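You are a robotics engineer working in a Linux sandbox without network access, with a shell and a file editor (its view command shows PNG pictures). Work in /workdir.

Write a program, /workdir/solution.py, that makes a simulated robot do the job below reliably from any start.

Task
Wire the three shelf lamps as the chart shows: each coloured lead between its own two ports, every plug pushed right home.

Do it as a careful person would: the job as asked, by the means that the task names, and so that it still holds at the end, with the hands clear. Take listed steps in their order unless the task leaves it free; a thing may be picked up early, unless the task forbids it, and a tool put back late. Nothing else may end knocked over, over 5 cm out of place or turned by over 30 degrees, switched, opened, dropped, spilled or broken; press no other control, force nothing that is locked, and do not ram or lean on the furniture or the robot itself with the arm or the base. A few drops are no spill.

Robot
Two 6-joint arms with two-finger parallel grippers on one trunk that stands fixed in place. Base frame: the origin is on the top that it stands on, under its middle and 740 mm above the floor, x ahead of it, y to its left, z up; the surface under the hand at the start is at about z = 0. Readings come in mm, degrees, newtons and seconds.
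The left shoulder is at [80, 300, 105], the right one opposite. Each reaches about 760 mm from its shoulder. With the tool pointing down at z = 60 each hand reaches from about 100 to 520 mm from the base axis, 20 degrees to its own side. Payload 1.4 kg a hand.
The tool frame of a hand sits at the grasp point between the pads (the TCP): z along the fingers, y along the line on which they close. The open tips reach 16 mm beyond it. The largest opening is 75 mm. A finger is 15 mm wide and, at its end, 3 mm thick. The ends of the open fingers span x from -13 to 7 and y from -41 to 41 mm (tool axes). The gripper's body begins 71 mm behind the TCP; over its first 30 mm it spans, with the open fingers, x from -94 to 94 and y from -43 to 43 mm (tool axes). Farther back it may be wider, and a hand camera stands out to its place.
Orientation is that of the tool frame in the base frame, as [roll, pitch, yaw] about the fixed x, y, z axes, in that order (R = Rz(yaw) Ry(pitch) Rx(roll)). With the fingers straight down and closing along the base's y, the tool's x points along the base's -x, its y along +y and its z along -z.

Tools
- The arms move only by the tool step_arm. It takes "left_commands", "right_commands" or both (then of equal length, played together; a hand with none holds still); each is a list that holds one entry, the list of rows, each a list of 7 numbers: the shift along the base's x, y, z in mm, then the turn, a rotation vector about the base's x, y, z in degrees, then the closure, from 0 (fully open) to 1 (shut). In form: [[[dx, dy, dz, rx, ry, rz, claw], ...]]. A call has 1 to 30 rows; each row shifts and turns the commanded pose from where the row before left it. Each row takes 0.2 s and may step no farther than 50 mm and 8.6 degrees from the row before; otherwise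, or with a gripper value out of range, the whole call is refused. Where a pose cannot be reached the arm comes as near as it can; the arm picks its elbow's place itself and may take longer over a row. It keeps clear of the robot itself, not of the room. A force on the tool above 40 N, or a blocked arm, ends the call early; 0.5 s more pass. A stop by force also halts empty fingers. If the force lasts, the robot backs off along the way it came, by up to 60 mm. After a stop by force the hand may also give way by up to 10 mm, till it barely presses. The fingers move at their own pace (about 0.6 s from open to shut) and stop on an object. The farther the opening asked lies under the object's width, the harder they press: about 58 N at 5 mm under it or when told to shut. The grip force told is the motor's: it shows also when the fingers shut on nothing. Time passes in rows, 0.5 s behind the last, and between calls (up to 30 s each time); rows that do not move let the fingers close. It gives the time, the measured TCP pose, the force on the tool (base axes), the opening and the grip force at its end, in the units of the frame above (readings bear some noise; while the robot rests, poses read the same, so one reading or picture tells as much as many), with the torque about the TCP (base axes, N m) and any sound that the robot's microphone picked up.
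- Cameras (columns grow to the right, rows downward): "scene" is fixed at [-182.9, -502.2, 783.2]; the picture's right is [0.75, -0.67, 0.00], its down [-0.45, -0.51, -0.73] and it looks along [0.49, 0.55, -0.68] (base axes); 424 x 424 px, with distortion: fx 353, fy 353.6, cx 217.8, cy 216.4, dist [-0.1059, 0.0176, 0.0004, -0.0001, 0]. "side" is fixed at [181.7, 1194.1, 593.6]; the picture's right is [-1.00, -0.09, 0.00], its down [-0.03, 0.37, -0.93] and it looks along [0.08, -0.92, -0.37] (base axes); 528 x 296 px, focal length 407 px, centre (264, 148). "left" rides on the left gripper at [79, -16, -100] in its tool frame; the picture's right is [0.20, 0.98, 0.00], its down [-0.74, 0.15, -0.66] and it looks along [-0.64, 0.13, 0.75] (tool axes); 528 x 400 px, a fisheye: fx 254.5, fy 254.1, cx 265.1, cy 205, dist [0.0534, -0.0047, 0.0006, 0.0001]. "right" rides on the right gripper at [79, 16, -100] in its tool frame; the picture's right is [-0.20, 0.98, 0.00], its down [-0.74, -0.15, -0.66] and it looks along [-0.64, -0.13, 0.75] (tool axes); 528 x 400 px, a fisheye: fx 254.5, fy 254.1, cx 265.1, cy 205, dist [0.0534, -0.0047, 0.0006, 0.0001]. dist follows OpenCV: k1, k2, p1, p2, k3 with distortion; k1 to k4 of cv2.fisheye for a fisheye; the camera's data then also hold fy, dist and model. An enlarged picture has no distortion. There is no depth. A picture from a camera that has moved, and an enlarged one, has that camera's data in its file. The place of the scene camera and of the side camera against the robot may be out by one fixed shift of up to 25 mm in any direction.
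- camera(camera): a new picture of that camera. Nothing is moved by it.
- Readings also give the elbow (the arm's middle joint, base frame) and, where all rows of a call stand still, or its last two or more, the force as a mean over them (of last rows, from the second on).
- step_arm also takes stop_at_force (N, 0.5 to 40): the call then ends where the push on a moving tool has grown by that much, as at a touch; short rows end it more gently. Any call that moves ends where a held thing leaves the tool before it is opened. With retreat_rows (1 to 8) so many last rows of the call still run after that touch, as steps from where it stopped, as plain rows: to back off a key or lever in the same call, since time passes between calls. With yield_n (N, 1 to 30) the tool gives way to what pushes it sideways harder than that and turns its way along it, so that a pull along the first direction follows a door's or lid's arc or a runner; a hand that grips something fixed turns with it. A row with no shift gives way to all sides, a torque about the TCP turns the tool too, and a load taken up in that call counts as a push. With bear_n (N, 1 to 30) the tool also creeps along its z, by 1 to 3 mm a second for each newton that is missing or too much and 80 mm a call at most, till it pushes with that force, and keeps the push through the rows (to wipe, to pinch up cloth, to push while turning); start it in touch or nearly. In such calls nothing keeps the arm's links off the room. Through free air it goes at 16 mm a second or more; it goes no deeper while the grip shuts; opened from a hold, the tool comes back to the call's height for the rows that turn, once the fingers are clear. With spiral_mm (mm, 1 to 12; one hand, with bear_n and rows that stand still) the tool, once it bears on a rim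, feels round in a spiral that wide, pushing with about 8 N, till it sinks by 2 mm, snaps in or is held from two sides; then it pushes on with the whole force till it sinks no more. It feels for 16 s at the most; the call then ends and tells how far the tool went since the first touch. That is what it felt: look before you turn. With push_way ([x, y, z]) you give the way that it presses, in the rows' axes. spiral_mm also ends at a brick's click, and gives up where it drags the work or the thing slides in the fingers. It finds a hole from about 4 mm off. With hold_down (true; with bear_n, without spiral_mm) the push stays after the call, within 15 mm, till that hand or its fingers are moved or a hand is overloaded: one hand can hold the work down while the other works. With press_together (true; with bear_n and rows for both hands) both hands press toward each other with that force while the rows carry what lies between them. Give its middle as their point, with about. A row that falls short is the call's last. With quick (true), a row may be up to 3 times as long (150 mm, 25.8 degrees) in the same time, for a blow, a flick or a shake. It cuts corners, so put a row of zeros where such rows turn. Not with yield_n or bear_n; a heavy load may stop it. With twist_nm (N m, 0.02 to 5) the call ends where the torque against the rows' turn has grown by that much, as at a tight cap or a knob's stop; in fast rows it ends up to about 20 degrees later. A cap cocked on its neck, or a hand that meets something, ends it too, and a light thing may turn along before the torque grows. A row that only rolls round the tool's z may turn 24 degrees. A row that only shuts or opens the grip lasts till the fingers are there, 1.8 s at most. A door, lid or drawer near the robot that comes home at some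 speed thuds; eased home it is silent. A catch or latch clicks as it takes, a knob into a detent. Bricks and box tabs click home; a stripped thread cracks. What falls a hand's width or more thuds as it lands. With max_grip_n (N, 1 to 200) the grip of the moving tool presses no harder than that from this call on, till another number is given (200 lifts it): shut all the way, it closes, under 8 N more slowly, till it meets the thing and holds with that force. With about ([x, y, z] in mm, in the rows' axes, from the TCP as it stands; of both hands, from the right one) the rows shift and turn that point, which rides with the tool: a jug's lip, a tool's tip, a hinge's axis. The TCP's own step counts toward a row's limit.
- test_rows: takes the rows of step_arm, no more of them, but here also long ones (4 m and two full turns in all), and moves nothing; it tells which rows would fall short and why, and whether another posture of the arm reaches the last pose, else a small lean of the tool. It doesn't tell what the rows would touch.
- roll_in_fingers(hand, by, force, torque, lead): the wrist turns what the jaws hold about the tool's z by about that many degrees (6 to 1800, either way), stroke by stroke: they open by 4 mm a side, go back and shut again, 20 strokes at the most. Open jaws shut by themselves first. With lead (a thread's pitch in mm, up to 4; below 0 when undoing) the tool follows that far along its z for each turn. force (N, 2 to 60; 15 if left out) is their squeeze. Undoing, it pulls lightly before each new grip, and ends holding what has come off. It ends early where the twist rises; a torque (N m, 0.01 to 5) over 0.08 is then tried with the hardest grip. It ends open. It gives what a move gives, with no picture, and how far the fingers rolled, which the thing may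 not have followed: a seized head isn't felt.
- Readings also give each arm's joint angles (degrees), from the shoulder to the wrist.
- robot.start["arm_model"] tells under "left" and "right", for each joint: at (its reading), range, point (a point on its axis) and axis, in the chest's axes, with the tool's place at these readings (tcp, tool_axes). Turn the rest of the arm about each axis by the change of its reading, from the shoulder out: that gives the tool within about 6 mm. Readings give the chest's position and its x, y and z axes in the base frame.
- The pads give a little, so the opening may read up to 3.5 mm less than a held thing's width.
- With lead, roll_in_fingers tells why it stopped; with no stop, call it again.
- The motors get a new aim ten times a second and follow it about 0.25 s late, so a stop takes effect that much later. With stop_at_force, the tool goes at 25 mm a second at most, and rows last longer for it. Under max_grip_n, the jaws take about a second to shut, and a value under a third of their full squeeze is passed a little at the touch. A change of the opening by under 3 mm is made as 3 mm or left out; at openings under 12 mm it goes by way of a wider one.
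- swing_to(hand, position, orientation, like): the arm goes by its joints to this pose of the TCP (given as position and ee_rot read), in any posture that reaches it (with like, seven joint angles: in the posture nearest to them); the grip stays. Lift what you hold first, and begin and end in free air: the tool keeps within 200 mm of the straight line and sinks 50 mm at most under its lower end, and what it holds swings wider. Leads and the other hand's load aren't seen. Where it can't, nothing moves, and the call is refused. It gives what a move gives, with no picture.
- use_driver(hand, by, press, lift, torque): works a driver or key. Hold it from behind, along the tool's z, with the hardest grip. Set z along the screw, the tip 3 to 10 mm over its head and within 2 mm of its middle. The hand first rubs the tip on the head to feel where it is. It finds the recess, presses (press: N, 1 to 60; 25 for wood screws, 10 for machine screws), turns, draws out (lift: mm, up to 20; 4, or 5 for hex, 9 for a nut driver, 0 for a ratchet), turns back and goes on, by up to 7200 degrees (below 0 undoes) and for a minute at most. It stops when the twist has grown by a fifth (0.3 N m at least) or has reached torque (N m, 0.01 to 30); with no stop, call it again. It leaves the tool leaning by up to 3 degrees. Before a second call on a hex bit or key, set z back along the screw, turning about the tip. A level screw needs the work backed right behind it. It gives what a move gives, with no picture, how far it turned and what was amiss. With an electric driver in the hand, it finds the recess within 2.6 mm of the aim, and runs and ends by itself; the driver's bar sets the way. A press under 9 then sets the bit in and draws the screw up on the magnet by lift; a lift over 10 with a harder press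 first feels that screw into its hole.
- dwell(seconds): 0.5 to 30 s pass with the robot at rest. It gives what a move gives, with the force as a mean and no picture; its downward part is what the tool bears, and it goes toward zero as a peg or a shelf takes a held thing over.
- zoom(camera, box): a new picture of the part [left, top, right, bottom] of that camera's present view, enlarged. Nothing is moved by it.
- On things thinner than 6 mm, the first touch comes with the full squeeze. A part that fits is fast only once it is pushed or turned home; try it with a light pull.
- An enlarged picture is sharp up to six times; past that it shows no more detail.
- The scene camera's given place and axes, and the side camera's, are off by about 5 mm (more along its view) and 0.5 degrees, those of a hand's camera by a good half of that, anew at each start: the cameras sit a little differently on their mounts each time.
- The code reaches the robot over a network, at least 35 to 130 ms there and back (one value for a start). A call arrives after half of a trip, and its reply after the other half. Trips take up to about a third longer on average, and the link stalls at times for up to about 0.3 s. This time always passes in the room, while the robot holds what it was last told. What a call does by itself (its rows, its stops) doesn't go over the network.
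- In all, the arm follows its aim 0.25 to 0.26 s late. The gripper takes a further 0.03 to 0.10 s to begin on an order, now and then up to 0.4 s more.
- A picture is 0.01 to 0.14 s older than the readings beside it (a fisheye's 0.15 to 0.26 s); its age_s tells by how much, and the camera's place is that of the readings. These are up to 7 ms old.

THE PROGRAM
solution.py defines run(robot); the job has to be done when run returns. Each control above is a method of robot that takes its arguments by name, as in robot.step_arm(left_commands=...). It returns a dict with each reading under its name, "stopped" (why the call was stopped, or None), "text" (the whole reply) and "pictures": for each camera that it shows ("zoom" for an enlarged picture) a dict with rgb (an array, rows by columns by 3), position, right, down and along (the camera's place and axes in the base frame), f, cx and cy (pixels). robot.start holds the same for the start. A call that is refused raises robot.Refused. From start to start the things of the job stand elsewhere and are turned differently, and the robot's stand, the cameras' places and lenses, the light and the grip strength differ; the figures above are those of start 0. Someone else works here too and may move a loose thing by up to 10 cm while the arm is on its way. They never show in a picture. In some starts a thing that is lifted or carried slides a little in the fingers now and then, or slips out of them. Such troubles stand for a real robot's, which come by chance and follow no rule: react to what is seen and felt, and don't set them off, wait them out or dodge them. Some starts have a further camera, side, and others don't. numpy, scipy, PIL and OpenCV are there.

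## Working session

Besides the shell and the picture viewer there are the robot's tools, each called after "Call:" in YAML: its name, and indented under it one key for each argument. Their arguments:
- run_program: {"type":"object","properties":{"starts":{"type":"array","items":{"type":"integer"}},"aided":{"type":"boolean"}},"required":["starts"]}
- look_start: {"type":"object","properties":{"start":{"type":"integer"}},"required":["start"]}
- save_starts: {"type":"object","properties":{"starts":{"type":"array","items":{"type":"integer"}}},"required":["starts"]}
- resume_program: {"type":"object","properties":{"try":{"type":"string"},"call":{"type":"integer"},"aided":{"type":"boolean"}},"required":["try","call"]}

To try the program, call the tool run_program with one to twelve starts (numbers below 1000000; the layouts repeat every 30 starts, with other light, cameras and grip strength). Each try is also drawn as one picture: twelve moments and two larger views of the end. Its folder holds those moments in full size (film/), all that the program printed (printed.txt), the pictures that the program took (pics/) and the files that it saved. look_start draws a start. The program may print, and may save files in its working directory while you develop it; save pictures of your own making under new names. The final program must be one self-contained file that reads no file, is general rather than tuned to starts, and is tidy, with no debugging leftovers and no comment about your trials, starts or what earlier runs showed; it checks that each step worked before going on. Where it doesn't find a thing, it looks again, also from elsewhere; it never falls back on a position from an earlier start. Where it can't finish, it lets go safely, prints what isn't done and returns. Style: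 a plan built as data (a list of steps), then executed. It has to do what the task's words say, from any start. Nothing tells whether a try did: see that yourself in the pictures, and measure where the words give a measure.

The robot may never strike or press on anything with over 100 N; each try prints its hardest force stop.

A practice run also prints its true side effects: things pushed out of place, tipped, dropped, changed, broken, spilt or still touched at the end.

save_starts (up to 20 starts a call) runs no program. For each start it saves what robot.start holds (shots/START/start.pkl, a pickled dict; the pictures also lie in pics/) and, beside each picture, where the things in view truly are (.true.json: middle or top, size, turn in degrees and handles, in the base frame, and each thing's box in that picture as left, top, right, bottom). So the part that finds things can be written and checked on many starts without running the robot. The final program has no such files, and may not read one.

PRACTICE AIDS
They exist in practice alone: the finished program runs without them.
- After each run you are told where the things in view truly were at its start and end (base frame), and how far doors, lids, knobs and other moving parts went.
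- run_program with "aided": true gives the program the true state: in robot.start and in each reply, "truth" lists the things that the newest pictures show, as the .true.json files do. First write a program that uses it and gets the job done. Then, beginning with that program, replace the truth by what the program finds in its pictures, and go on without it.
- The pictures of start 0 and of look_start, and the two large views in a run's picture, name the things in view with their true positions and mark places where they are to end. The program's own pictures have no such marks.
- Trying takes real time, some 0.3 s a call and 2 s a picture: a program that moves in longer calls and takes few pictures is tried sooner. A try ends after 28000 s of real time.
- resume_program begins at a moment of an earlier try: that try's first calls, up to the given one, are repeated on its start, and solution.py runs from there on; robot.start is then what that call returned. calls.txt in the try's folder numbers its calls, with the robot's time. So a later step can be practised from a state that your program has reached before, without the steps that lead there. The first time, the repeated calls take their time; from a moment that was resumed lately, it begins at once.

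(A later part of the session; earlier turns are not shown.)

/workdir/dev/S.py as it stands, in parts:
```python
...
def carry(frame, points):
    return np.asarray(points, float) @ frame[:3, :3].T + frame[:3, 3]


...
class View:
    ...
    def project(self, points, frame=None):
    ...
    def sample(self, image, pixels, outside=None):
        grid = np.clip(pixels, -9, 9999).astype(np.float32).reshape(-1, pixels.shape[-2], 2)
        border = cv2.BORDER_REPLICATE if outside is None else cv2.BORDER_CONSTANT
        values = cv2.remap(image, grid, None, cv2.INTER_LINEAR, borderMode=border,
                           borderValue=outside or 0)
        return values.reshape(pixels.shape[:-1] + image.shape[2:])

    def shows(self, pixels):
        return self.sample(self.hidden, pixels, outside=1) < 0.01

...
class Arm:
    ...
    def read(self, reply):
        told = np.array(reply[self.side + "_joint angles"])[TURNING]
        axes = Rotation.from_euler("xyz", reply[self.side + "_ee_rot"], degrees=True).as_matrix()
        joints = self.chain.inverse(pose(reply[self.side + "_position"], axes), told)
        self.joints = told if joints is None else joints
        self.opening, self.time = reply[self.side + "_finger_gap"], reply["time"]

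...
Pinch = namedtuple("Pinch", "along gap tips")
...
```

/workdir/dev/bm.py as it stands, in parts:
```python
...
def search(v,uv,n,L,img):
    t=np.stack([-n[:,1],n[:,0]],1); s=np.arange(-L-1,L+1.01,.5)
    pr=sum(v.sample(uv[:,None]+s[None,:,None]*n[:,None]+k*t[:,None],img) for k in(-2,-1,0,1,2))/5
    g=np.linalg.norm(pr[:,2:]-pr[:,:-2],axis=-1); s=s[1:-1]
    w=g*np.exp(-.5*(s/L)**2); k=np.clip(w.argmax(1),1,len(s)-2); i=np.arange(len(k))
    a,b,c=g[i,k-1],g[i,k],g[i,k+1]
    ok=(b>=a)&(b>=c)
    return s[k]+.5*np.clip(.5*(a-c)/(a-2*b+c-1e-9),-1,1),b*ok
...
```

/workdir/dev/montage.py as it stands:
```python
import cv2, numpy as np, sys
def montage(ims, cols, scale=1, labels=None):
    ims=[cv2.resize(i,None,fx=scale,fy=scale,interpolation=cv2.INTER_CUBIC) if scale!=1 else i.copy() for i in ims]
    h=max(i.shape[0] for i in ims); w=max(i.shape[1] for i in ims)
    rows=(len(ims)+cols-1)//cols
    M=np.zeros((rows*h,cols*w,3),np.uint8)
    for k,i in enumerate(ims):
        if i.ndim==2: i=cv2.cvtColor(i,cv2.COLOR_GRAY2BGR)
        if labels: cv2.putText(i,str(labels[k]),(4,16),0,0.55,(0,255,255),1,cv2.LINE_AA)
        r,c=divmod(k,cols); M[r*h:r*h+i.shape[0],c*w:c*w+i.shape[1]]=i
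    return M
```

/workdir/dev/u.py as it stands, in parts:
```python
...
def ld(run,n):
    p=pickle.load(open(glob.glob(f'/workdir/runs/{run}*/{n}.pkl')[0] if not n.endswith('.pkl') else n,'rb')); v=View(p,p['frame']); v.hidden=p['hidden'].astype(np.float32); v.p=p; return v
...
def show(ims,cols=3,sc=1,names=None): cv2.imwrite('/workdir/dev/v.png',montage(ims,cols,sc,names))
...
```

```bash
cd /workdir && cat dev/lg.sh dev/ms.py dev/mock.py dev/u.py dev/t31.py dev/t32.py dev/ev.py; ls runs/025_start1 | head -20
```

```text
# lg.sh RUN_start [pattern]: short log
for d in /workdir/runs/$1; do echo "#### $(basename $d)"; grep -v ' pic ' $d/log.txt | grep -v ' fix \[.*\] 0\.[6-9]' | grep -v "~ [lr] \[.*\] $" | grep -Ev "${2:-ZZZ}" | sed 's/  */ /g; s/\[ /[/g' | cut -c1-170; done
import sys,pickle,glob,cv2,numpy as np
sys.path.insert(0,'/workdir/dev')
from montage import montage
# usage: ms.py cols scale run_start/name ...
cols=int(sys.argv[1]); sc=float(sys.argv[2]); ims=[];names=[]
for a in sys.argv[3:]:
    d,n=a.split('/')
    for nn in n.split(','):
      for f in sorted(glob.glob(f'/workdir/runs/{d}/{nn}*.pkl')):
        p=pickle.load(open(f,'rb')); im=(255*(p['rgb'][...,::-1]/255.)**.7).astype(np.uint8)
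        ims.append(im); names.append(f.split('start')[1][:-4])
cv2.imwrite('/workdir/dev/v.png',montage(ims,cols,sc,names))
from u import *
class R: pass
def arms_for(by, s=0):
    r=R(); r.start=pickle.load(open(f'/workdir/shots/{s}/start.pkl','rb')); out=[]
    for side in ('left','right'):
        a=Arm(r,side); a.stand=pose((-440.5,-by,0)); out.append(a)
    return out
def arm_at(run,n):
    v=ld(run,n); a=arms_for(0)[v.p['side']=='right']; a.mount=v.p['mount']; a.joints=v.p['joints']; a.held=v.p['held']; a.opening=a.gap=v.p['gap']
    tool=v.frame@inverse(a.mount); d=(tool@inverse(a.chain.forward(a.joints)))
    a.stand=pose((tool[:3,3]-a.chain.forward(a.joints)[:3,3])*[1,1,0]); a.local_joints=a.joints; a.local=twist_of(inverse(a.modelled(a.joints,a.errors))@tool)
    return a,v
def parts(arm,joints,gap,taken=()):
    tool, base = arm.tool(joints), arm.base()
    fingers = carry(tool, np.vstack([on_finger(FINGER_SKIN, gap, sign) for sign in (1, -1)])); hand = carry(tool, HAND_SKIN); points = np.vstack([fingers, hand])
    low, high = np.array(FIXTURES).transpose(1, 0, 2)[:, :, None]
    room = np.linalg.norm(np.maximum(0, np.maximum(low - points, points - high)), axis=2).min(1)
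    other = -1 if arm.side == "left" else 1
    posts = carry(base, [(60, 300, 0), (60, -300, 0), (0, 0, 0), (180, 330 * other, 0), (300, 330 * other, 0)])
    return dict(room=(room.min().round(1),room.argmin()),hand=hand[:,2].min().round(),posts=(np.linalg.norm(points[:, :2] - posts[:, None, :2], axis=2).min(1) - 70).round(),margin=round(arm.chain.margin(joints),1),joints=joints.round())
import sys,pickle,glob; sys.path.insert(0,'/workdir/dev')
import S
from S import *
from montage import montage
np.set_printoptions(precision=2,suppress=True,linewidth=200)
def ld(run,n):
    p=pickle.load(open(glob.glob(f'/workdir/runs/{run}*/{n}.pkl')[0] if not n.endswith('.pkl') else n,'rb')); v=View(p,p['frame']); v.hidden=p['hidden'].astype(np.float32); v.p=p; return v
def bgr(v,g=.7): return np.ascontiguousarray((255*(v.rgb[...,::-1]/255.)**g).astype(np.uint8))
def dots(im,px,col=(0,255,0),r=1.,sc=1):
    for u in px: cv2.circle(im,tuple(np.clip((u+.5)*sc*16-8,-1e6,1e6).astype(int)),int(16*r),col,-1,cv2.LINE_AA,4)
    return im
def drawplug(im,v,plug,col=(0,255,0),sc=1,r=1.):
    cam=inverse(plug)@v.frame; return dots(im,v.project(plug_outline(cam[:3,3])[0],cam),col,r,sc)
def show(ims,cols=3,sc=1,names=None): cv2.imwrite('/workdir/dev/v.png',montage(ims,cols,sc,names))
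COL=dict(red=(0,0,255),orange=(0,128,255),yellow=(0,255,255),blue=(255,0,0),black=(255,255,255))
def mapim(v,m,k=0):
    o=np.zeros(v.rgb.shape,np.float32)
    for c,col in COL.items(): o+=m[c][...,k,None]*np.array(col)*(.5 if c=='black' else 1)
    o=np.clip(o,0,255).astype(np.uint8); o[v.hidden>0]=(0,80,0); return o
from mock import *
from lay import layout,BY,W
import time
class Rb(R):
    n=0
    def test_rows(s,**k): Rb.n+=1; return dict(text='every row is in reach')
out=Counter()
for s in range(30):
    job=Job.__new__(Job); job.arms=arms_for(BY[s]); job.active=None; job.seated=set()
    for a in job.arms: a.robot=Rb()
    line=[]
    for c,d in layout(s).items():
        for f,port in zip(sorted(d.get('plugs',[]),key=lambda f:-f[1,3]),W[c]):
            g=next(job.grasps(f,PLAIN,port),None)
            k='none' if g is None else f"{g.arm.side[0]}{g.lean}{'' if g.direct else '*'}"
            j=g and g.arm.joints_for(grasp_pose(f,g,PLAIN))
            line.append(c[:3]+':'+k+('c' if g and g.arm.chain.cramped(j) else '')); out[k[1:]]+=1
    print(s,' '.join(line))
print(out,Rb.n)
from mock import *
from lay import layout,BY,W
class Rb(R):
    def test_rows(s,**k): return dict(text='every row is in reach')
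arms=arms_for(BY[1])
for a in arms: a.robot=Rb()
f=lying((-38.7,-379.4),-62); a=arms[1]; seated=set(PORTS)-{'white lamp'}
for lean in (35,20,0,-20,-35):
  for b in (0,1):
    t=grasp_pose(f,Grasp(a,lean,b,False),PLAIN); j=a.joints_for(t); j2=a.joints_for(shifted(t,Z*70))
    print(lean,b,None if j is None else (round(clearance(a,j,28,seated),1),parts(a,j,28)), None if j2 is None else round(clearance(a,j2,28,seated),1))
import sys,glob,pickle,re,importlib,numpy as np
from multiprocessing import Pool
sys.path.insert(0,'/workdir/dev')
from lay import BY
M=importlib.import_module(sys.argv[1])
def one(f):
    p=pickle.load(open(f,'rb')); v=M.View(p,p['frame']); v.hidden=p['hidden'].astype(np.float32)
    s=int(re.search(r'start(\d+)',f).group(1)); by=BY[s%30]
    t=p['truth']; t=t['things'] if isinstance(t,dict) else t
    T=[(o['name'].split()[0],np.array(o['centre'])-[440.5,by,0],o.get('turn',o.get('yaw',0))+90) for o in t if 'plug' in o['name']]
    P=[q for q in M.find_plugs(v,M.colour_maps(v,M.table_tint(v)),M.COLOURS) if q.score>.62]
    out=[]
    for c,m,h in T:
        if m[2]>10: continue
        fr=M.lying(m,h); pts=M.carry(fr,[(-32,0,0),(32,0,0),(0,9,0),(0,-9,0),(0,0,0)])
        if v.shows(v.project(pts)).all() and v.scale(m)>1.0:
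            q=[q for q in P if q.colour==c and M.distance(q.middle,m)<12]
            out.append((f,c,'hit' if q else 'miss',q[0].score if q else 0,m[:2].round(), abs(M.wrapped(M.heading_of(q[0].frame)-h)) if q else 0))
    for q in P:
        if not any(c==q.colour and M.distance(q.middle,m)<22 and m[2]<14 for c,m,h in T): out.append((f,q.colour,'false',q.score,q.middle[:2].round(),0))
    return out
if __name__=='__main__':
    fs=[]
    for log in sorted(glob.glob(f'/workdir/runs/{sys.argv[2]}/log.txt')):
        L=open(log).read().split('\n'); g=[log[:-7]+a.split()[-1]+'.pkl' for a,b in zip(L,L[1:]) if ' seen' in b and ' pic ' in a]
        fs+=g[::max(1,len(g)//int(sys.argv[3]))]
    R=sum(Pool(2).map(one,fs),[]); pickle.dump(R,open('ev.pkl','wb'))
    from collections import Counter
    print(len(fs),sorted(Counter((c,k) for f,c,k,*_ in R).items()))
    for r in R:
        if r[2]!='hit' and len(sys.argv)>4: print(r[0].split('runs/')[1],*r[1:3],round(r[3],2),r[4])
001w.pkl
002w.pkl
003w.pkl
004w.pkl
005w.pkl
006w.pkl
007w.pkl
008w.pkl
009z.pkl
010w.pkl
011t.pkl
012w.pkl
013v.pkl
014g.pkl
015h.pkl
016w.pkl
017h.pkl
018w.pkl
019t.pkl
020w.pkl
```

```bash
cd /workdir && sh dev/lg.sh '025_start25' 'line|fix|pic|test|~' | cut -c1-200 | tail -150
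```

```text
 537 c284 pressed [-2.6 101.3 37.5] False 0 24
 542 c285 pressed [-0.6 101.7 41.3] False 5 25
 545 c286 pressed [0.2 102.3 43. ] False 0 32
 547 c289 hold [-0.1 0.1 -0.1 -0. -0.1 0.6] 0.9
 567 c296 touch [0.2 1.7 8.9]
 571 c298 pressed [-2.3 101.8 42.5] False 0 24
 574 c299 pressed [-2.2 94.4 30.1] False 5 25
 576 c300 pressed [10. 99.1 36.6] True 0 32
 579 c302 == put a black plug into splitter 2
 582 c304 seen yel[-113.4 -258.8]16/0.95 yel[-89.2 -345. ]18/0.94 bla[-14.1 -87.1]-19/0.90
 582 c305 top [-46.8 -145.9] -1 0.0 0 351
 587 c307 seen bla[-13.7 -86.8]-18/0.93
 587 c308 top [-13.4 -86.4] -19 0.91 62 381
 587 c308 pinch Pinch(along=22, gap=20, tips=2.5) 21.5
 587 c308 grasp None
 590 c310 seen bla[-13.6 -87.3]-20/0.93 yel[-112.9 -259.3]15/0.89 yel[-88.3 -345.8]19/0.80
 590 c310 drag [-67.3 -59.5] 72 [-80. 0. 0.]
 616 c319 down [1.2 1. 1.1]
 618 c320 shut 0.0
 618 c320 !! the fingers missed the black cable
 620 c322 plan splitter 2 splitter 1 white lamp
 620 c322 == put a black plug into splitter 2
 625 c324 seen bla[-11.5 -78.5]-10/0.94
 625 c325 top [-11.2 -78.4] -12 0.93 161 735
 625 c325 pinch Pinch(along=22, gap=20, tips=2.5) 22.0
 625 c325 grasp None
 628 c327 seen yel[-113.2 -258.9]16/0.90 bla[-11.3 -79.1]-13/0.90 yel[-89.2 -345.8]17/0.76
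 628 c327 drag [-67.5 -56.9] 74 [-80. 0. 0.]
 648 c334 down [1.2 -0.7 1.7]
 649 c335 shut 0.0
 649 c335 !! the fingers missed the black cable
 652 c337 plan splitter 2 splitter 1 white lamp
 652 c337 == put a black plug into splitter 2
 656 c339 seen bla[-10.4 -70.9]-2/0.93
 656 c340 top [-9.6 -71.3] -5 0.95 100 438
 656 c340 pinch Pinch(along=22, gap=20, tips=2.5) 35.5
 656 c340 grasp None
 660 c342 seen bla[-9.9 -72.2]-6/0.91 yel[-113.3 -259.2]16/0.89 yel[-87.8 -346.8]20/0.79
 660 c342 drag [-65.5 -54.8] 75 [-80. 0. 0.]
 680 c349 down [0.9 -1. 1.9]
 681 c350 shut 0.0
 681 c350 !! the fingers missed the black cable
 684 c352 plan splitter 2 splitter 1 white lamp
 684 c352 == put a black plug into splitter 2
 689 c354 seen bla[-10.2 -67.5]-2/0.93
 689 c355 top [-9.8 -67.2] -4 0.93 138 573
 689 c355 pinch Pinch(along=22, gap=20, tips=2.5) 51.5
 689 c355 grasp None
 692 c357 seen yel[-113.1 -258.6]15/0.85 bla[-10. -68.]-4/0.84
 692 c357 drag [-66.5 -77.8] 76 [-80. 0. 0.]
 712 c364 down [1.6 0.3 1.6]
 713 c365 shut 0.0
 713 c365 !! the fingers missed the black cable
 716 c367 plan splitter 1 white lamp splitter 2
 716 c367 == put a yellow plug into splitter 1
 721 c369 seen yel[-88.8 -344.9]16/0.97 yel[-113.3 -257.9]17/0.84 bla[-25.2 -39.6]17/0.78 bla[-85.6 -72.7]-141/0.72
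 721 c370 top [-113.5 -257.6] 16 0.88 216 315
 721 c370 pinch Pinch(along=7, gap=20, tips=2.5) 4.5
 721 c370 grasp ('right', (20, False, False))
 726 c373 hover [-2.9 1.7 0. 0. -0. 0.4] 0.97
 739 c378 down [-3. -1.3 1.1]
 739 c379 between [-3.3 0.7 1.8 0. 2. -0.5] 0.85
 741 c380 shut 11.5
 742 c382 hold [0.8 -0.2 -0.7 -0. -2.7 0.7] 0.7
 742 c382 lay [-100. -220.] 0
 753 c388 seen yel[-86.6 -349. ]-1/0.97 yel[-100.3 -222.5]2/0.96 bla[-24.9 -33.9]24/0.82 bla[-98.5 -85.1]-140/0.74
 753 c389 top [-100.5 -222. ] 2 0.98 0 50
 753 c389 pinch Pinch(along=16, gap=28.0, tips=2.5) 0.0
 753 c389 grasp ('right', (35, False, True))
 758 c392 hover [0.3 -0.4 -0. 0. 0. -0.6] 1.0
 771 c397 down [-1.3 -1.5 -1.2]
 771 c398 between [1.9 -0.9 -0.9 0. 0.1 -0.4] 0.98
 773 c399 shut 11.2
 774 c401 hold [-1.7 -0.8 -0.3 0. -1.3 -0.8] 0.74
 781 c406 hold [1.2 0.3 -0.5 -0. -0.1 0.9] 0.98
 796 c411 touch [-3.6 0.1 3.3]
 800 c413 pressed [-5.4 -40. 37. ] False 0 24
 805 c414 pressed [4.8 -40.5 33.9] True 5 25
 808 c416 == put a yellow plug into white lamp
 812 c418 seen yel[-78.6 -370.1]-59/0.98
 812 c419 top [-78.7 -370.1] -59 0.99 0 170
 812 c419 pinch Pinch(along=16, gap=28.0, tips=2.5) 0.0
 812 c419 grasp ('right', (35, False, True))
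 817 c422 hover [1.2 -0.5 -0. 0. 0. 0. ] 0.94
 824 c425 down [2.3 0.3 0.4]
 824 c426 between [2.1 -0.7 -0.7 -0. -0.2 0.5] 0.98
 826 c427 shut 11.5
 828 c429 hold [0.3 -0.4 -0. -0. -0.2 0. ] 0.99
 835 c434 hold [0.2 -0.1 -0. -0. 0.1 -0.3] 1.0
 844 c437 touch [-1.8 -2.4 0. ]
 847 c438 pressed [4.4 -227.7 33.6] True 0 24
 850 c440 == put a black plug into splitter 2
 852 c442 seen bla[-22.2 -25.2]22/0.88
 852 c443 top [-21.2 -24.3] 21 0.89 533 1867
 852 c443 pinch Pinch(along=7, gap=20, tips=5.3) 103.8
 852 c443 grasp None
 856 c445 seen bla[-51.3 -40.7]-150/0.72
 860 c447 seen bla[-23. -25.7]22/0.83
 869 c450 seen bla[-21.7 -24.8]21/0.92
 869 c450 !! the black lead has no free stretch
 869 c450 plan splitter 2
 869 c450 == put a black plug into splitter 2
 872 c452 seen bla[-21.6 -24.7]21/0.93
 872 c453 top [-21.8 -24.6] 21 0.96 555 2303
 872 c453 pinch Pinch(along=22, gap=20, tips=5.3) 158.5
 872 c453 grasp None
 876 c455 seen bla[-7. -31.5]0/0.77
 878 c457 seen bla[-21.4 -23.7]22/0.72
 882 c459 seen bla[-21.9 -24.8]21/0.91
 882 c459 !! the black lead has no free stretch
 882 c459 plan splitter 2
 882 c459 == put a black plug into splitter 2
 886 c461 seen bla[-21.7 -24.9]21/0.92
 886 c462 top [-22. -24.6] 21 0.96 561 2327
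 886 c462 pinch Pinch(along=22, gap=20, tips=5.3) 158.5
 886 c462 grasp None
 890 c464 seen
 893 c466 seen bla[-12.3 -31.2]-3/0.74
 896 c468 seen bla[-21.6 -25.2]20/0.91
 896 c468 !! the black lead has no free stretch
 896 c468 plan splitter 2
 896 c468 == put a black plug into splitter 2
 900 c470 seen bla[-21.7 -24.6]21/0.90
 900 c471 top [-21.9 -24.5] 21 0.96 568 2323
 900 c471 pinch Pinch(along=22, gap=20, tips=5.3) 158.5
 900 c471 grasp None
 904 c473 seen
 907 c475 seen bla[-10. -31.5]-5/0.75
 911 c477 seen bla[-21.9 -24.2]22/0.90
 911 c477 !! the black lead has no free stretch
 911 c477 plan power out dimmer in dimmer out brass lamp splitter in splitter 1 splitter 3 white lamp green lamp
 911 c477 == check power out
 918 c480 check power out -0.24 [0.94, 1.0] [0.6 92.1 118.3] [427.0]
 918 c480 == check dimmer in
 918 c481 check dimmer in -0.04 [1.0, 0.95] [0.3 185.1 118.3] [427.0]
 918 c481 == check dimmer out
 918 c482 check dimmer out -0.02 [1.0, 0.95] [0.3 229.1 118.3] [427.0]
 918 c482 == check brass lamp
 929 c486 check brass lamp -0.57 [0.89, 1.0] [1.4 -71. 144.4] [427.0]
 929 c486 == check splitter in
 941 c490 check splitter in -0.05 [0.96, 0.95] [-0.5 139. 119.1] [427.0]
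 941 c490 == check splitter 1
 941 c491 check splitter 1 0.27 [0.99, 1.0] [-0.7 179. 119.1] [426.0]
 941 c491 == check splitter 3
 941 c492 check splitter 3 -0.23 [0.96, 1.0] [-0.8 259. 119.1] [427.0]
 941 c492 == check white lamp
 953 c496 check white lamp -0.12 [0.94, 0.94] [-6.1 79.1 147.6] [427.0]
 953 c496 == check green lamp
 956 c499 check green lamp -0.18 [0.94, 1.0] [-3. 81.5 141.8] [427.0]
 956 c499 == take the hands away
```

```bash
cd /workdir && ls runs/025_start25 | grep -v pkl; ls runs/025_start25/film; sh dev/lg.sh '025_start25' 'line|fix|test|~|hover|down|between|hold|shut' | cut -c1-200 | head -120
```

```text
calls.txt
film
film.png
log.txt
pics
printed.txt
solution.py
00_0s.png
01_40s.png
02_78s.png
03_119s.png
04_168s.png
05_235s.png
06_293s.png
07_409s.png
08_564s.png
09_705s.png
10_828s.png
11_962s.png
#### 025_start25
 0 c0 == find the board with the left hand
 0 c1 left board [-111.6 248.9 222.8] 0.94
 8 c3 left mount [-1.2 -0.6 7.1 0.2 -0.2 0.1] 0.85
 8 c3 == look over the left side
 17 c9 seen red[-98. -15.2]-4/1.00 ora[-75.6 -59.4]-3/0.97 red[-92.6 74.7]-4/0.96 blu[-147. 147.6]-28/0.95 ora[-69.9 28.6]-6/0.93 blu[-106.5 229.2]-24/0.92 bla[-47.8 -144
 22 c11 seen blu[-107.9 227.1]-26/0.99 blu[-148.5 146.2]-28/0.99 ora[-69.3 29.7]-5/0.98 red[-93.1 74.1]-5/0.98
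 22 c11 left errors [-1.9 1.8 -0.2 0. -0.1 0.5 1.1 0.7 1.4 0.9 0.4 -0. 0.3 0.4 -1.6 0.1 -0.1 -0.1]
 22 c11 == find the board with the right hand
 22 c12 right board [-124.7 -304.5 223.2] 0.71
 31 c15 right mount [-1.5 -2.9 -0.7 -0.1 -0. -0.2] 0.8625
 31 c15 == look over the right side
 40 c21 seen ora[-75.8 -61.5]-3/1.00 ora[-70.1 29.4]-2/0.97 yel[-112.3 -260.4]15/0.97 red[-98.7 -16. ]-3/0.97 red[-92.6 74.5]-3/0.97 yel[-88.8 -346.1]18/0.93 bla[-50.1 -1
 45 c23 seen yel[-89.6 -345.2]16/0.98 yel[-114.9 -258.7]18/0.98 bla[-48.6 -236.8]0/0.88 bla[-49. -150.]-6/0.83
 45 c23 right errors [-4.5 -4.8 -0.5 -0.1 0. -0.4 -2.9 -3. 0.7 1. 0.2 -0.7 -0.1 -0.1 -0.8 0.5 -0.2 0. ]
 45 c23 == read the chart
 50 c26 chart [('red red blu bla blu yel bla ora yel ora', 77)]
 50 c26 plan green lamp splitter 3 power out dimmer in splitter in dimmer out brass lamp splitter 2 splitter 1 white lamp
 50 c26 == put a orange plug into green lamp
 55 c29 seen ora[-75.8 -60.9]-4/0.99 red[-98.3 -15.4]-4/0.98 ora[-69.7 30.2]-3/0.96 red[-91.5 74.4]-5/0.95 yel[-113.2 -259.4]16/0.94 bla[-47.3 -235.7]-1/0.91 yel[-87.6 -3
 55 c30 top [-75.5 -60.6] -3 1.0 0 0
 55 c30 pinch Pinch(along=16, gap=28.0, tips=2.5) 0.0
 55 c30 grasp ('right', (35, False, True))
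 89 c48 touch [-4. 0. 0.7]
 91 c49 pressed [2.4 -339.5 34.8] True 0 24
 94 c51 == put a orange plug into splitter 3
 100 c54 seen ora[-108.7 5.6]79/1.00 blu[-108. 228.6]-27/0.99 red[-92.2 74.4]-4/0.94 bla[-47.3 -143.2]1/0.90 red[-88.9 -50.6]-13/0.82
 100 c55 top [-69.7 30.2] -3 0.0 26 26
 104 c57 seen ora[-108.8 6.5]79/0.96 red[-92.2 74.6]-4/0.95 bla[-47.1 -144.8]-1/0.91 red[-92.1 -49.6]-13/0.85
 104 c58 top [-108.8 6.9] 79 0.97 0 0
 104 c58 pinch Pinch(along=16, gap=28.0, tips=2.5) 0.0
 104 c58 grasp ('right', (35, False, True))
 148 c79 touch [-2.6 -0.4 0.6]
 152 c81 pressed [1.9 -119.4 33.5] True 0 24
 155 c83 == put a red plug into power out
 161 c86 seen blu[-107.7 228.8]-25/0.99 red[-89.2 -50.1]-15/0.98 red[-91.8 74.4]-4/0.98
 161 c87 top [-91.8 74.5] -4 0.98 0 0
 161 c87 pinch Pinch(along=16, gap=28.0, tips=2.5) 0.0
 161 c87 grasp ('left', (35, False, True))
 188 c101 cable on top
 190 c102 draw out 25
 213 c114 touch [-1.9 -0.3 0.7]
 215 c115 pressed [0.4 334.8 34.9] False 0 24
 218 c116 pressed [4.8 334.4 34.9] True 5 25
 221 c118 == put a red plug into dimmer in
 225 c120 seen blu[-107.3 229.4]-26/0.95 red[-101.5 42.5]-65/0.92 bla[-47.3 -234.4]-2/0.90
 225 c121 top [-89.2 -50.1] -15 0.0 0 0
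 229 c123 seen blu[-107.8 228.5]-27/0.99 red[-101.6 41.7]-65/0.98
 229 c124 top [-101.5 41.7] -65 0.97 0 0
 229 c124 pinch Pinch(along=16, gap=28.0, tips=2.5) 0.0
 229 c124 grasp ('left', (35, False, True))
 272 c145 touch [-2.7 1.1 0.9]
 275 c146 pressed [3.1 242.6 34.2] True 0 24
 278 c148 == put a blue plug into splitter in
 281 c150 seen blu[-145.7 149.2]-30/0.98 blu[-107.1 228.7]-23/0.81
 281 c151 top [-145.7 148.7] -30 1.0 0 0
 281 c151 pinch Pinch(along=16, gap=28.0, tips=2.5) 0.0
 281 c152 grasp ('left', (35, False, True))
 325 c176 touch [-3.5 2. 1.2]
 329 c178 pressed [0.9 -0. 34.1] True 0 24
 332 c180 == put a blue plug into dimmer out
 335 c182 seen
 335 c183 top [-109.2 228.8] -22 0.24 488 604
 338 c185 seen
 341 c187 seen blu[-103.9 246.9]55/0.80
 343 c189 seen
 343 c190 top [-103.6 245.1] 53 0.87 317 325
 343 c190 pinch Pinch(along=22, gap=20, tips=5.3) 38.6
 343 c190 grasp None
 346 c192 seen
 346 c192 drag [-126.6 211.7] 54 [-69.3 -40. 0. ]
 378 c206 seen blu[-168.8 206.6]66/0.99
 381 c208 seen blu[-167.5 206.7]64/0.97
 381 c209 top [-167.5 206.9] 65 1.0 0 40
 381 c209 pinch Pinch(along=16, gap=28.0, tips=2.5) 0.0
 381 c209 grasp ('left', (35, False, True))
 415 c227 touch [-4.1 1.8 1. ]
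 418 c228 pressed [1.4 199. 34.4] True 0 24
 421 c230 == put a black plug into brass lamp
 426 c233 seen bla[-47. -235.3]0/0.89 bla[-46.8 -145.9]-1/0.80
 426 c234 top [-46.9 -235.1] 0 0.87 0 0
 426 c234 pinch Pinch(along=16, gap=28.0, tips=2.5) 0.0
 426 c234 grasp ('right', (41, False, True))
 476 c258 touch [-4.2 0.3 3.9]
 479 c260 pressed [-6.1 100.4 38. ] False 0 24
 484 c261 pressed [-5.1 100.3 37.5] False 5 25
 501 c269 touch [-0.9 2.8 9.1]
 503 c270 pressed [-2.2 102.3 43.6] False 0 24
 509 c271 pressed [-1.8 102.2 43.2] False 5 25
 512 c272 pressed [-0.3 103.6 43.4] False 0 32
 534 c282 touch [0.1 1.6 4.9]
 537 c284 pressed [-2.6 101.3 37.5] False 0 24
 542 c285 pressed [-0.6 101.7 41.3] False 5 25
 545 c286 pressed [0.2 102.3 43. ] False 0 32
 567 c296 touch [0.2 1.7 8.9]
 571 c298 pressed [-2.3 101.8 42.5] False 0 24
 574 c299 pressed [-2.2 94.4 30.1] False 5 25
 576 c300 pressed [10. 99.1 36.6] True 0 32
 579 c302 == put a black plug into splitter 2
 582 c304 seen yel[-113.4 -258.8]16/0.95 yel[-89.2 -345. ]18/0.94 bla[-14.1 -87.1]-19/0.90
 582 c305 top [-46.8 -145.9] -1 0.0 0 351
 587 c307 seen bla[-13.7 -86.8]-18/0.93
 587 c308 top [-13.4 -86.4] -19 0.91 62 381
 587 c308 pinch Pinch(along=22, gap=20, tips=2.5) 21.5
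 587 c308 grasp None
 590 c310 seen bla[-13.6 -87.3]-20/0.93 yel[-112.9 -259.3]15/0.89 yel[-88.3 -345.8]19/0.80
 590 c310 drag [-67.3 -59.5] 72 [-80. 0. 0.]
 618 c320 !! the fingers missed the black cable
 620 c322 plan splitter 2 splitter 1 white lamp
 620 c322 == put a black plug into splitter 2
 625 c324 seen bla[-11.5 -78.5]-10/0.94
 625 c325 top [-11.2 -78.4] -12 0.93 161 735
 625 c325 pinch Pinch(along=22, gap=20, tips=2.5) 22.0
 625 c325 grasp None
 628 c327 seen yel[-113.2 -258.9]16/0.90 bla[-11.3 -79.1]-13/0.90 yel[-89.2 -345.8]17/0.76
 628 c327 drag [-67.5 -56.9] 74 [-80. 0. 0.]
 649 c335 !! the fingers missed the black cable
 652 c337 plan splitter 2 splitter 1 white lamp
 652 c337 == put a black plug into splitter 2
 656 c339 seen bla[-10.4 -70.9]-2/0.93
```

View /workdir/runs/025_start25/film.png

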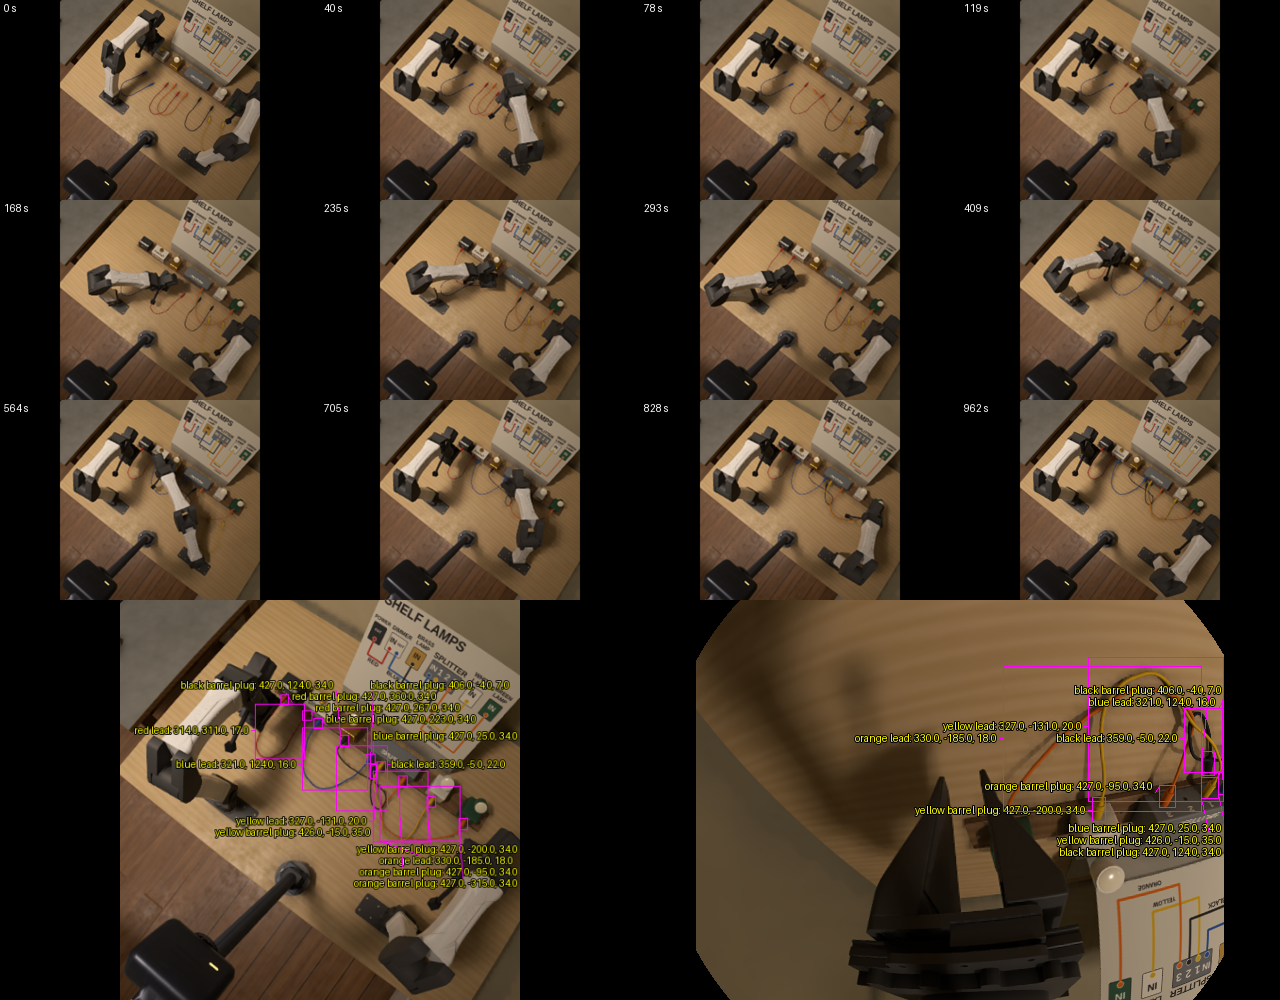

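```bash
cd /workdir && cat dev/lay.py; sh dev/lg.sh '025_start1' 'line|fix|test|~|hover|down|between|hold|shut|touch|pressed' | cut -c1-170 | sed -n 15,200p
```

```text
from u import *
import json
BY=[25,-75,125,25,25,25,125,25,-75,-75,-25,-75,-25,-25,-75,-25,25,75,25,25,75,75,75,25,-75,25,25,25,75,25]
COL=dict(red=(0,0,220),blue=(220,80,0),black=(0,0,0),orange=(0,140,255),yellow=(0,210,210))
W={"red": ("power out", "dimmer in"), "blue": ("dimmer out", "splitter in"),"black": ("brass lamp", "splitter 2"),"orange": ("splitter 3", "green lamp"),"yellow": ("splitter 1", "white lamp")}
def layout(s):
    L={}
    for t in json.load(open(f'/workdir/shots/{s}/pics/000_scene.true.json'))['things']:
        c=t['name'].split()[0]
        if 'plug' in t['name']: L.setdefault(c,{}).setdefault('plugs',[]).append(lying((t['centre'][0]-440.5,t['centre'][1]-BY[s]),t['yaw']+90)@pose((13,0,0)))
        elif 'lead' in t['name']: L.setdefault(c,{})['corners']=np.array(t['corners'])[:,:2]-[440.5,BY[s]]
    return L
if __name__=='__main__':
  ims=[]
  for s in range(30):
    k=.36; im=np.full((150,420,3),235,np.uint8); P=lambda p:(int(210-p[1]*k),int(12-p[0]*k))
    for c,ps in W.items():
        for p in ps: cv2.circle(im,P((10,PORTS[p])),4,COL[c],-1)
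    for c,d in layout(s).items():
        if 'corners' in d: cv2.polylines(im,[np.array([P(q) for q in d['corners']])],True,COL[c],1,cv2.LINE_AA)
        for f in d.get('plugs',[]): cv2.line(im,P(carry(f,(10,0,0))),P(carry(f,(-36,0,0))),COL[c],4,cv2.LINE_AA)
    for y in (300,-300): cv2.circle(im,P((-380,y-BY[s])),14,(120,120,120),1)
    cv2.putText(im,str(s),(2,145),0,.5,(0,0,0)); im[-1]=0; im[:,-1]=0; ims.append(im)
  cv2.imwrite('v.png',np.vstack([np.hstack(ims[i:i+3]) for i in range(0,30,3)]))
 44 c23 right errors [5.5 1.4 -0.4 -0.1 0.5 -0.1 2.9 -1.2 -1.5 1. 0.5 -0.3 0.1 0.4 -1.3 0.2 -0.1 -0.1]
 44 c23 == read the chart
 50 c26 chart [('red red blu bla blu yel bla ora yel ora', 69)]
 50 c26 plan power out dimmer in green lamp splitter 3 brass lamp splitter 2 splitter in dimmer out splitter 1 white lamp
 50 c26 == put a red plug into power out
 57 c30 seen red[-85.8 204.8]15/0.98 red[-63.2 117.2]15/0.97
 57 c31 top [-85.8 205. ] 15 0.97 0 0
 57 c31 pinch Pinch(along=16, gap=28.0, tips=2.5) 0.0
 57 c31 grasp ('left', (35, False, True))
 90 c51 == put a red plug into dimmer in
 93 c53 seen red[-60.4 107.3]-41/0.98
 93 c54 top [-60.5 107.4] -41 1.0 0 0
 93 c54 pinch Pinch(along=16, gap=28.0, tips=2.5) 0.0
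 93 c54 grasp ('left', (35, False, True))
 134 c76 == put a orange plug into green lamp
 140 c79 seen ora[-105.1 -60.2]-14/0.99 ora[-83. 27.4]-14/0.97 yel[-42.4 -368.4]3/0.95 bla[-82.2 -107.8]-4/0.92 bla[-75.5 -19.6]-7/0.88 yel[-44.3 -280. ]-2/0.87
 140 c80 top [-105. -60.1] -14 0.96 0 0
 140 c80 pinch Pinch(along=16, gap=28.0, tips=2.5) 0.0
 140 c80 grasp ('right', (35, False, True))
 161 c93 lay [-165. -70.] 0
 172 c99 seen ora[-160.4 -74.2]-6/0.99 ora[-83.2 27.5]-11/0.98 bla[-86. -108.2]-6/0.95 bla[-83.2 -17.2]-1/0.93 yel[-46. -280.4]3/0.92 yel[-42.6 -369.1]0/0.92
 172 c100 top [-160.5 -73.8] -6 0.97 0 0
 172 c100 pinch Pinch(along=16, gap=28.0, tips=2.5) 0.0
 172 c101 grasp ('right', (35, False, True))
 210 c122 == put a orange plug into splitter 3
 214 c124 seen ora[-111.6 21.2]78/0.99 bla[-75.7 -34.8]6/0.93 bla[-85.1 -106.7]1/0.86
 214 c125 top [-111.6 21.3] 78 0.99 0 0
 214 c125 pinch Pinch(along=16, gap=28.0, tips=2.5) 0.0
 214 c125 grasp ('right', (35, False, True))
 257 c147 == put a black plug into brass lamp
 259 c149 seen bla[-79.9 -65.1]51/0.92 bla[-78.2 -120.3]-4/0.88 yel[-46.7 -278.5]3/0.83
 259 c150 top [-75.7 -34.8] 6 0.0 0 0
 263 c152 seen yel[-45. -279.1]2/0.89 bla[-78.4 -120.1]-4/0.83 bla[-78.3 -66.8]47/0.83 yel[-41.1 -369.3]2/0.67 ora[-127.6 -312.7]-70/0.64
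 263 c153 top [-79.5 -65.3] 51 0.83 4 0
 263 c153 pinch Pinch(along=16, gap=28.0, tips=2.5) 0.0
 263 c153 grasp ('right', (35, False, True))
 307 c176 == put a black plug into splitter 2
 310 c178 seen yel[-45.2 -279.3]3/0.95 bla[-52.6 -67.8]-10/0.70
 310 c179 top [-78.4 -120.1] -4 0.0 197 685
 313 c181 seen bla[-52.9 -69.1]-18/0.85 yel[-45. -280.]0/0.84 yel[-40.5 -369.3]2/0.72
 313 c182 top [-52.6 -67.8] -15 0.91 122 172
 313 c182 pinch Pinch(along=16, gap=28.0, tips=2.5) 0.0
 313 c182 grasp ('right', (35, False, True))
 358 c205 == put a blue plug into splitter in
 364 c208 seen blu[-195.5 318.3]28/0.95 blu[-149.4 240.5]31/0.80
 364 c209 top [-149.4 240.6] 31 0.89 270 302
 364 c209 pinch Pinch(along=22, gap=20, tips=2.5) 8.5
 364 c209 grasp ('left', (35, False, True))
 383 c219 draw out 27.0
 419 c237 == put a blue plug into dimmer out
 423 c239 seen blu[-207.1 312.7]89/0.98
 423 c240 top [-207.5 312.6] 90 0.93 289 440
 423 c240 pinch Pinch(along=19, gap=28.0, tips=5.3) 46.7
 423 c240 grasp None
 425 c242 seen blu[-205. 313.5]89/0.96
 425 c242 drag [-203.3 250.5] 87 [-30. -52. 0.]
 462 c257 seen blu[-226.8 276.6]93/0.98
 462 c258 top [-205.7 312.9] 89 0.0 409 625
 465 c260 seen blu[-226.7 276.8]93/0.98
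 465 c261 top [-226.8 277. ] 93 0.98 0 181
 465 c261 pinch Pinch(along=16, gap=28.0, tips=2.5) 0.0
 465 c262 grasp ('left', (20, True, False))
 489 c274 lay [-165. 198.] 30
 504 c280 seen blu[-171. 209.2]69/0.97
 504 c281 top [-170.4 209.4] 67 0.97 0 24
 504 c281 pinch Pinch(along=16, gap=28.0, tips=2.5) 0.0
 504 c281 grasp ('right', (41, False, True))
 563 c309 == put a yellow plug into splitter 1
 568 c311 seen yel[-41.9 -368.9]3/0.98 yel[-44.7 -278.9]3/0.98
 568 c312 top [-45.2 -278.4] 3 1.0 22 22
 568 c312 pinch Pinch(along=16, gap=28.0, tips=2.5) 0.0
 568 c312 grasp ('right', (35, False, True))
 615 c337 == put a yellow plug into white lamp
 619 c339 seen yel[-38.9 -379.6]-63/0.99
 619 c340 top [-38.7 -379.4] -62 1.0 48 337
 619 c340 pinch Pinch(along=16, gap=28.0, tips=2.5) 0.0
 619 c342 grasp None
 623 c344 seen yel[-39.2 -379.3]-63/0.98
 626 c346 seen
 630 c348 seen yel[-39. -378.9]-63/0.99
 630 c348 !! the yellow lead has no free stretch
 630 c348 plan white lamp
 630 c348 == put a yellow plug into white lamp
 633 c350 seen yel[-38.9 -379.1]-63/0.99
 633 c351 top [-38.5 -379. ] -62 1.0 54 337
 633 c351 pinch Pinch(along=16, gap=28.0, tips=2.5) 0.0
 633 c353 grasp None
 637 c355 seen yel[-39.1 -379.4]-63/0.98
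 640 c357 seen
 644 c359 seen yel[-38.9 -379.1]-63/0.99
 644 c359 !! the yellow lead has no free stretch
 644 c359 plan white lamp
 644 c359 == put a yellow plug into white lamp
 647 c361 seen yel[-38.4 -379.3]-62/0.97
 647 c362 top [-38.4 -379.1] -62 1.0 55 354
 647 c362 pinch Pinch(along=16, gap=20, tips=2.5) 1.5
 647 c364 grasp None
 651 c366 seen yel[-39.2 -379.5]-63/0.98
 655 c368 seen
 659 c370 seen yel[-38.9 -378.9]-63/0.99
 659 c370 !! the yellow lead has no free stretch
 659 c370 plan white lamp
 659 c370 == put a yellow plug into white lamp
 662 c372 seen yel[-38.8 -379.3]-63/0.98
 662 c373 top [-38.3 -379.2] -62 1.0 53 347
 662 c373 pinch Pinch(along=16, gap=28.0, tips=2.5) 1.5
 662 c375 grasp None
 666 c377 seen yel[-39. -379.3]-63/0.98
 670 c379 seen
 673 c381 seen yel[-38.6 -379.1]-63/0.99
 673 c381 !! the yellow lead has no free stretch
 673 c381 plan white lamp
 673 c381 == put a yellow plug into white lamp
 676 c383 seen yel[-38.9 -379.3]-63/0.98
 676 c384 top [-38.5 -379. ] -62 1.0 53 362
 676 c384 pinch Pinch(along=16, gap=28.0, tips=2.5) 1.5
 676 c386 grasp None
 680 c388 seen yel[-39.2 -379.3]-63/0.99
 684 c390 seen
 688 c392 seen yel[-38.9 -379.1]-63/0.99
 688 c392 !! the yellow lead has no free stretch
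 688 c392 plan white lamp
 688 c392 == put a yellow plug into white lamp
 690 c394 seen yel[-38.9 -379.2]-63/0.99
 690 c395 top [-38.7 -379.1] -63 1.0 54 334
 690 c395 pinch Pinch(along=16, gap=28.0, tips=2.5) 0.0
 690 c397 grasp None
 695 c399 seen yel[-38.9 -380.1]-63/0.97
 698 c401 seen
 702 c403 seen yel[-38.9 -379.1]-63/0.98
 702 c403 !! the yellow lead has no free stretch
 702 c403 plan white lamp
 702 c403 == put a yellow plug into white lamp
 705 c405 seen yel[-39. -379.]-63/0.99
 705 c406 top [-38.5 -379. ] -62 1.0 54 344
 705 c406 pinch Pinch(along=16, gap=28.0, tips=2.5) 0.0
 705 c408 grasp None
 709 c410 seen yel[-39.2 -379.3]-63/0.98
 713 c412 seen
 716 c414 seen yel[-38.8 -379.1]-63/0.98
 716 c414 !! the yellow lead has no free stretch
 716 c414 plan white lamp
 716 c414 == put a yellow plug into white lamp
 719 c416 seen yel[-39. -379.]-63/0.99
 719 c417 top [-38.6 -379. ] -62 1.0 54 348
 719 c417 pinch Pinch(along=16, gap=28.0, tips=2.5) 0.0
 719 c419 grasp None
 724 c421 seen yel[-39. -379.4]-63/0.98
 727 c423 seen
 731 c425 seen yel[-38.9 -379. ]-63/0.98
 731 c425 !! the yellow lead has no free stretch
 731 c425 plan green lamp splitter 3 splitter 2 splitter 1 splitter in brass lamp dimmer out dimmer in power out
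 731 c425 == check green lamp
 736 c428 check green lamp -0.11 [0.92, 0.97] [-2.1 73.3 142.4] [427.0]
 736 c428 == check splitter 3
 746 c432 check splitter 3 -0.83 [0.92, 1.0] [0.6 -79.7 149.3] [427.0]
 746 c432 == check splitter 2
 746 c433 check splitter 2 -0.59 [0.9, 1.0] [0.5 -119.7 149.3] [427.0]
 746 c433 == check splitter 1
 746 c434 check splitter 1 -0.7 [0.94, 0.97] [0.7 -159.7 149.3] [427.0]
 746 c434 == check splitter in
 750 c437 check splitter in -0.87 [0.94, 1.0] [-1. -98.3 120.7] [427.0]
 750 c437 == check brass lamp
 750 c438 check brass lamp -0.14 [0.89, 0.95] [-0.9 -198.3 120.7] [427.0]
 750 c438 == check dimmer out
 761 c442 check dimmer out -0.36 [0.94, 1.0] [0.3 92.6 112.7] [427.0]
 761 c442 == check dimmer in
 766 c445 check dimmer in -0.56 [0.99, 0.95] [1.4 139.8 116.1] [427.0]
 766 c445 == check power out
 768 c448 check power out -0.92 [0.94, 1.0] [3.8 96.6 118.1] [427.0]
 768 c448 == take the hands away
```

```bash
cd /workdir && grep -n -B3 -A8 ' 587 c307 seen' runs/025_start25/log.txt | cut -c1-120; grep -h -E 'drag|pinch Pinch.* [0-9][0-9]+\.[0-9]$|draw out|cable on top|!!' runs/025_start{0,7,11,21}/log.txt | cut -c1-150
```

```text
  401 c219   pinch Pinch(along=10, gap=28.0, tips=2.5) 85.5
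  404 c225   drag [-214.9  264.6] 166 [-40.  -69.3   0. ]
  424 c235 !! the left arm fell short
  431 c242   pinch Pinch(along=7, gap=20, tips=5.3) 56.9
  434 c244   drag [-132.5 -394.2] 163 [-80.   0.   0.]
  465 c259   pinch Pinch(along=7, gap=20, tips=5.3) 58.9
  468 c263   drag [-156.2 -288.9] 152 [-69.3 -40.    0. ]
  486 c271 !! the fingers missed the yellow cable
  492 c276   pinch Pinch(along=22, gap=28.0, tips=5.3) 49.8
  498 c312   drag [-204.  -393.8] 153 [ -0. -80.   0.]
  529 c326   pinch Pinch(along=22, gap=28.0, tips=5.3) 71.0
  532 c330   drag [-156.8 -294. ] 157 [-69.3 -40.    0. ]
  617 c381   pinch Pinch(along=7, gap=20, tips=2.5) 16.0
  692 c427   pinch Pinch(along=7, gap=20, tips=2.5) 12.0
  255 c147   draw out 12.0
  283 c167   pinch Pinch(along=7, gap=20, tips=2.5) 63.0
  286 c169   drag [-70.7 101.3] 137 [-69.3  40.    0. ]
  470 c273   draw out 6.0
  511 c295   pinch Pinch(along=7, gap=20, tips=2.5) 16.0
  318 c181   draw out 24.0
  458 c262   drag [-138.8  141.5] 76 [-80.   0.   0.]
  484 c272 !! the fingers missed the blue cable
  547 c308   drag [-148.2  148.9] 63 [-80.   0.   0.]
  567 c316 !! the fingers missed the blue cable
  577 c323   pinch Pinch(along=7, gap=20, tips=5.3) 54.8
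  579 c325   drag [-121.   128.6] -153 [-60.   0.   0.]
  679 c375   drag [-93.8  64.8] 107 [-40.  -69.3   0. ]
  732 c399   pinch Pinch(along=22, gap=28.0, tips=2.5) 149.0
  735 c401   drag [-132.8  135.6] -159 [-69.3 -40.    0. ]
  778 c419   pinch Pinch(along=7, gap=20, tips=5.3) 25.2
  780 c421   drag [-141.5  130.4] -180 [-69.3 -40.    0. ]
  834 c451   pinch Pinch(along=7, gap=20, tips=5.3) 69.8
  837 c453   drag [-172.9  119.2] 145 [-52. -30.   0.]
  861 c464 !! the blue plug could not be taken
  962 c523   pinch Pinch(along=7, gap=20, tips=5.3) 87.8
  965 c525   drag [-178.3  135.1] 124 [-69.3 -40.    0. ]
 1031 c559   draw out 11.0
  370 c208   pinch Pinch(along=22, gap=28.0, tips=5.3) 56.6
  373 c210   drag [-181.4   76.8] 104 [-80.   0.   0.]
  590 c327   draw out 20.0
  616 c341 !! the left arm fell short
  620 c345 !! the left arm fell short
  625 c350   drag [-143.5 -121. ] 61 [ -0. -40.   0.]
  819 c449   pinch Pinch(along=7, gap=28.0, tips=2.5) 15.0
  846 c463   draw out 16.0
  967 c534 !! the fingers did not get down to the lead
```

```bash
cd /workdir/dev && cat > t34.py <<'E'
from u import *
import re
ims=[];names=[]
for log in sorted(glob.glob('/workdir/runs/025_*/log.txt')):
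    L=open(log).read().split('\n'); last=None; lastw=None
    for l in L:
        m=re.search(r'pic (\d+)([tw])',l)
        if m:
            if m.group(2)=='t': last=m.group(1)+'t'; w=lastw
            else: lastw=m.group(1)+'w'
        m=re.search(r'pinch Pinch.* ([\d.]+)$',l)
        if m and float(m.group(1))>=20:
            v=ld('',log[:-7]+last+'.pkl'); wv=ld('',log[:-7]+w+'.pkl'); f=v.p['plug']
            # rectified wide
            g=np.stack(np.meshgrid(np.arange(-110,61,.7),np.arange(70,-71,-.7),0),-1)[:,:,0]
            im=wv.sample(wv.rgb,wv.project(carry(f,g)))
            im2=v.sample(v.rgb,v.project(carry(f,g)),outside=0); ok=v.shows(v.project(carry(f,g)))
            im[ok]=im2[ok]
            im=np.ascontiguousarray((255*(im[...,::-1]/255.)**.6).astype(np.uint8))
            ims.append(im); names.append(log.split('start')[1][:-8]+' '+last+' '+m.group(1))
print(len(ims)); show(ims[:25],5,1,names)
E
python t34.py
```

```text
22
```

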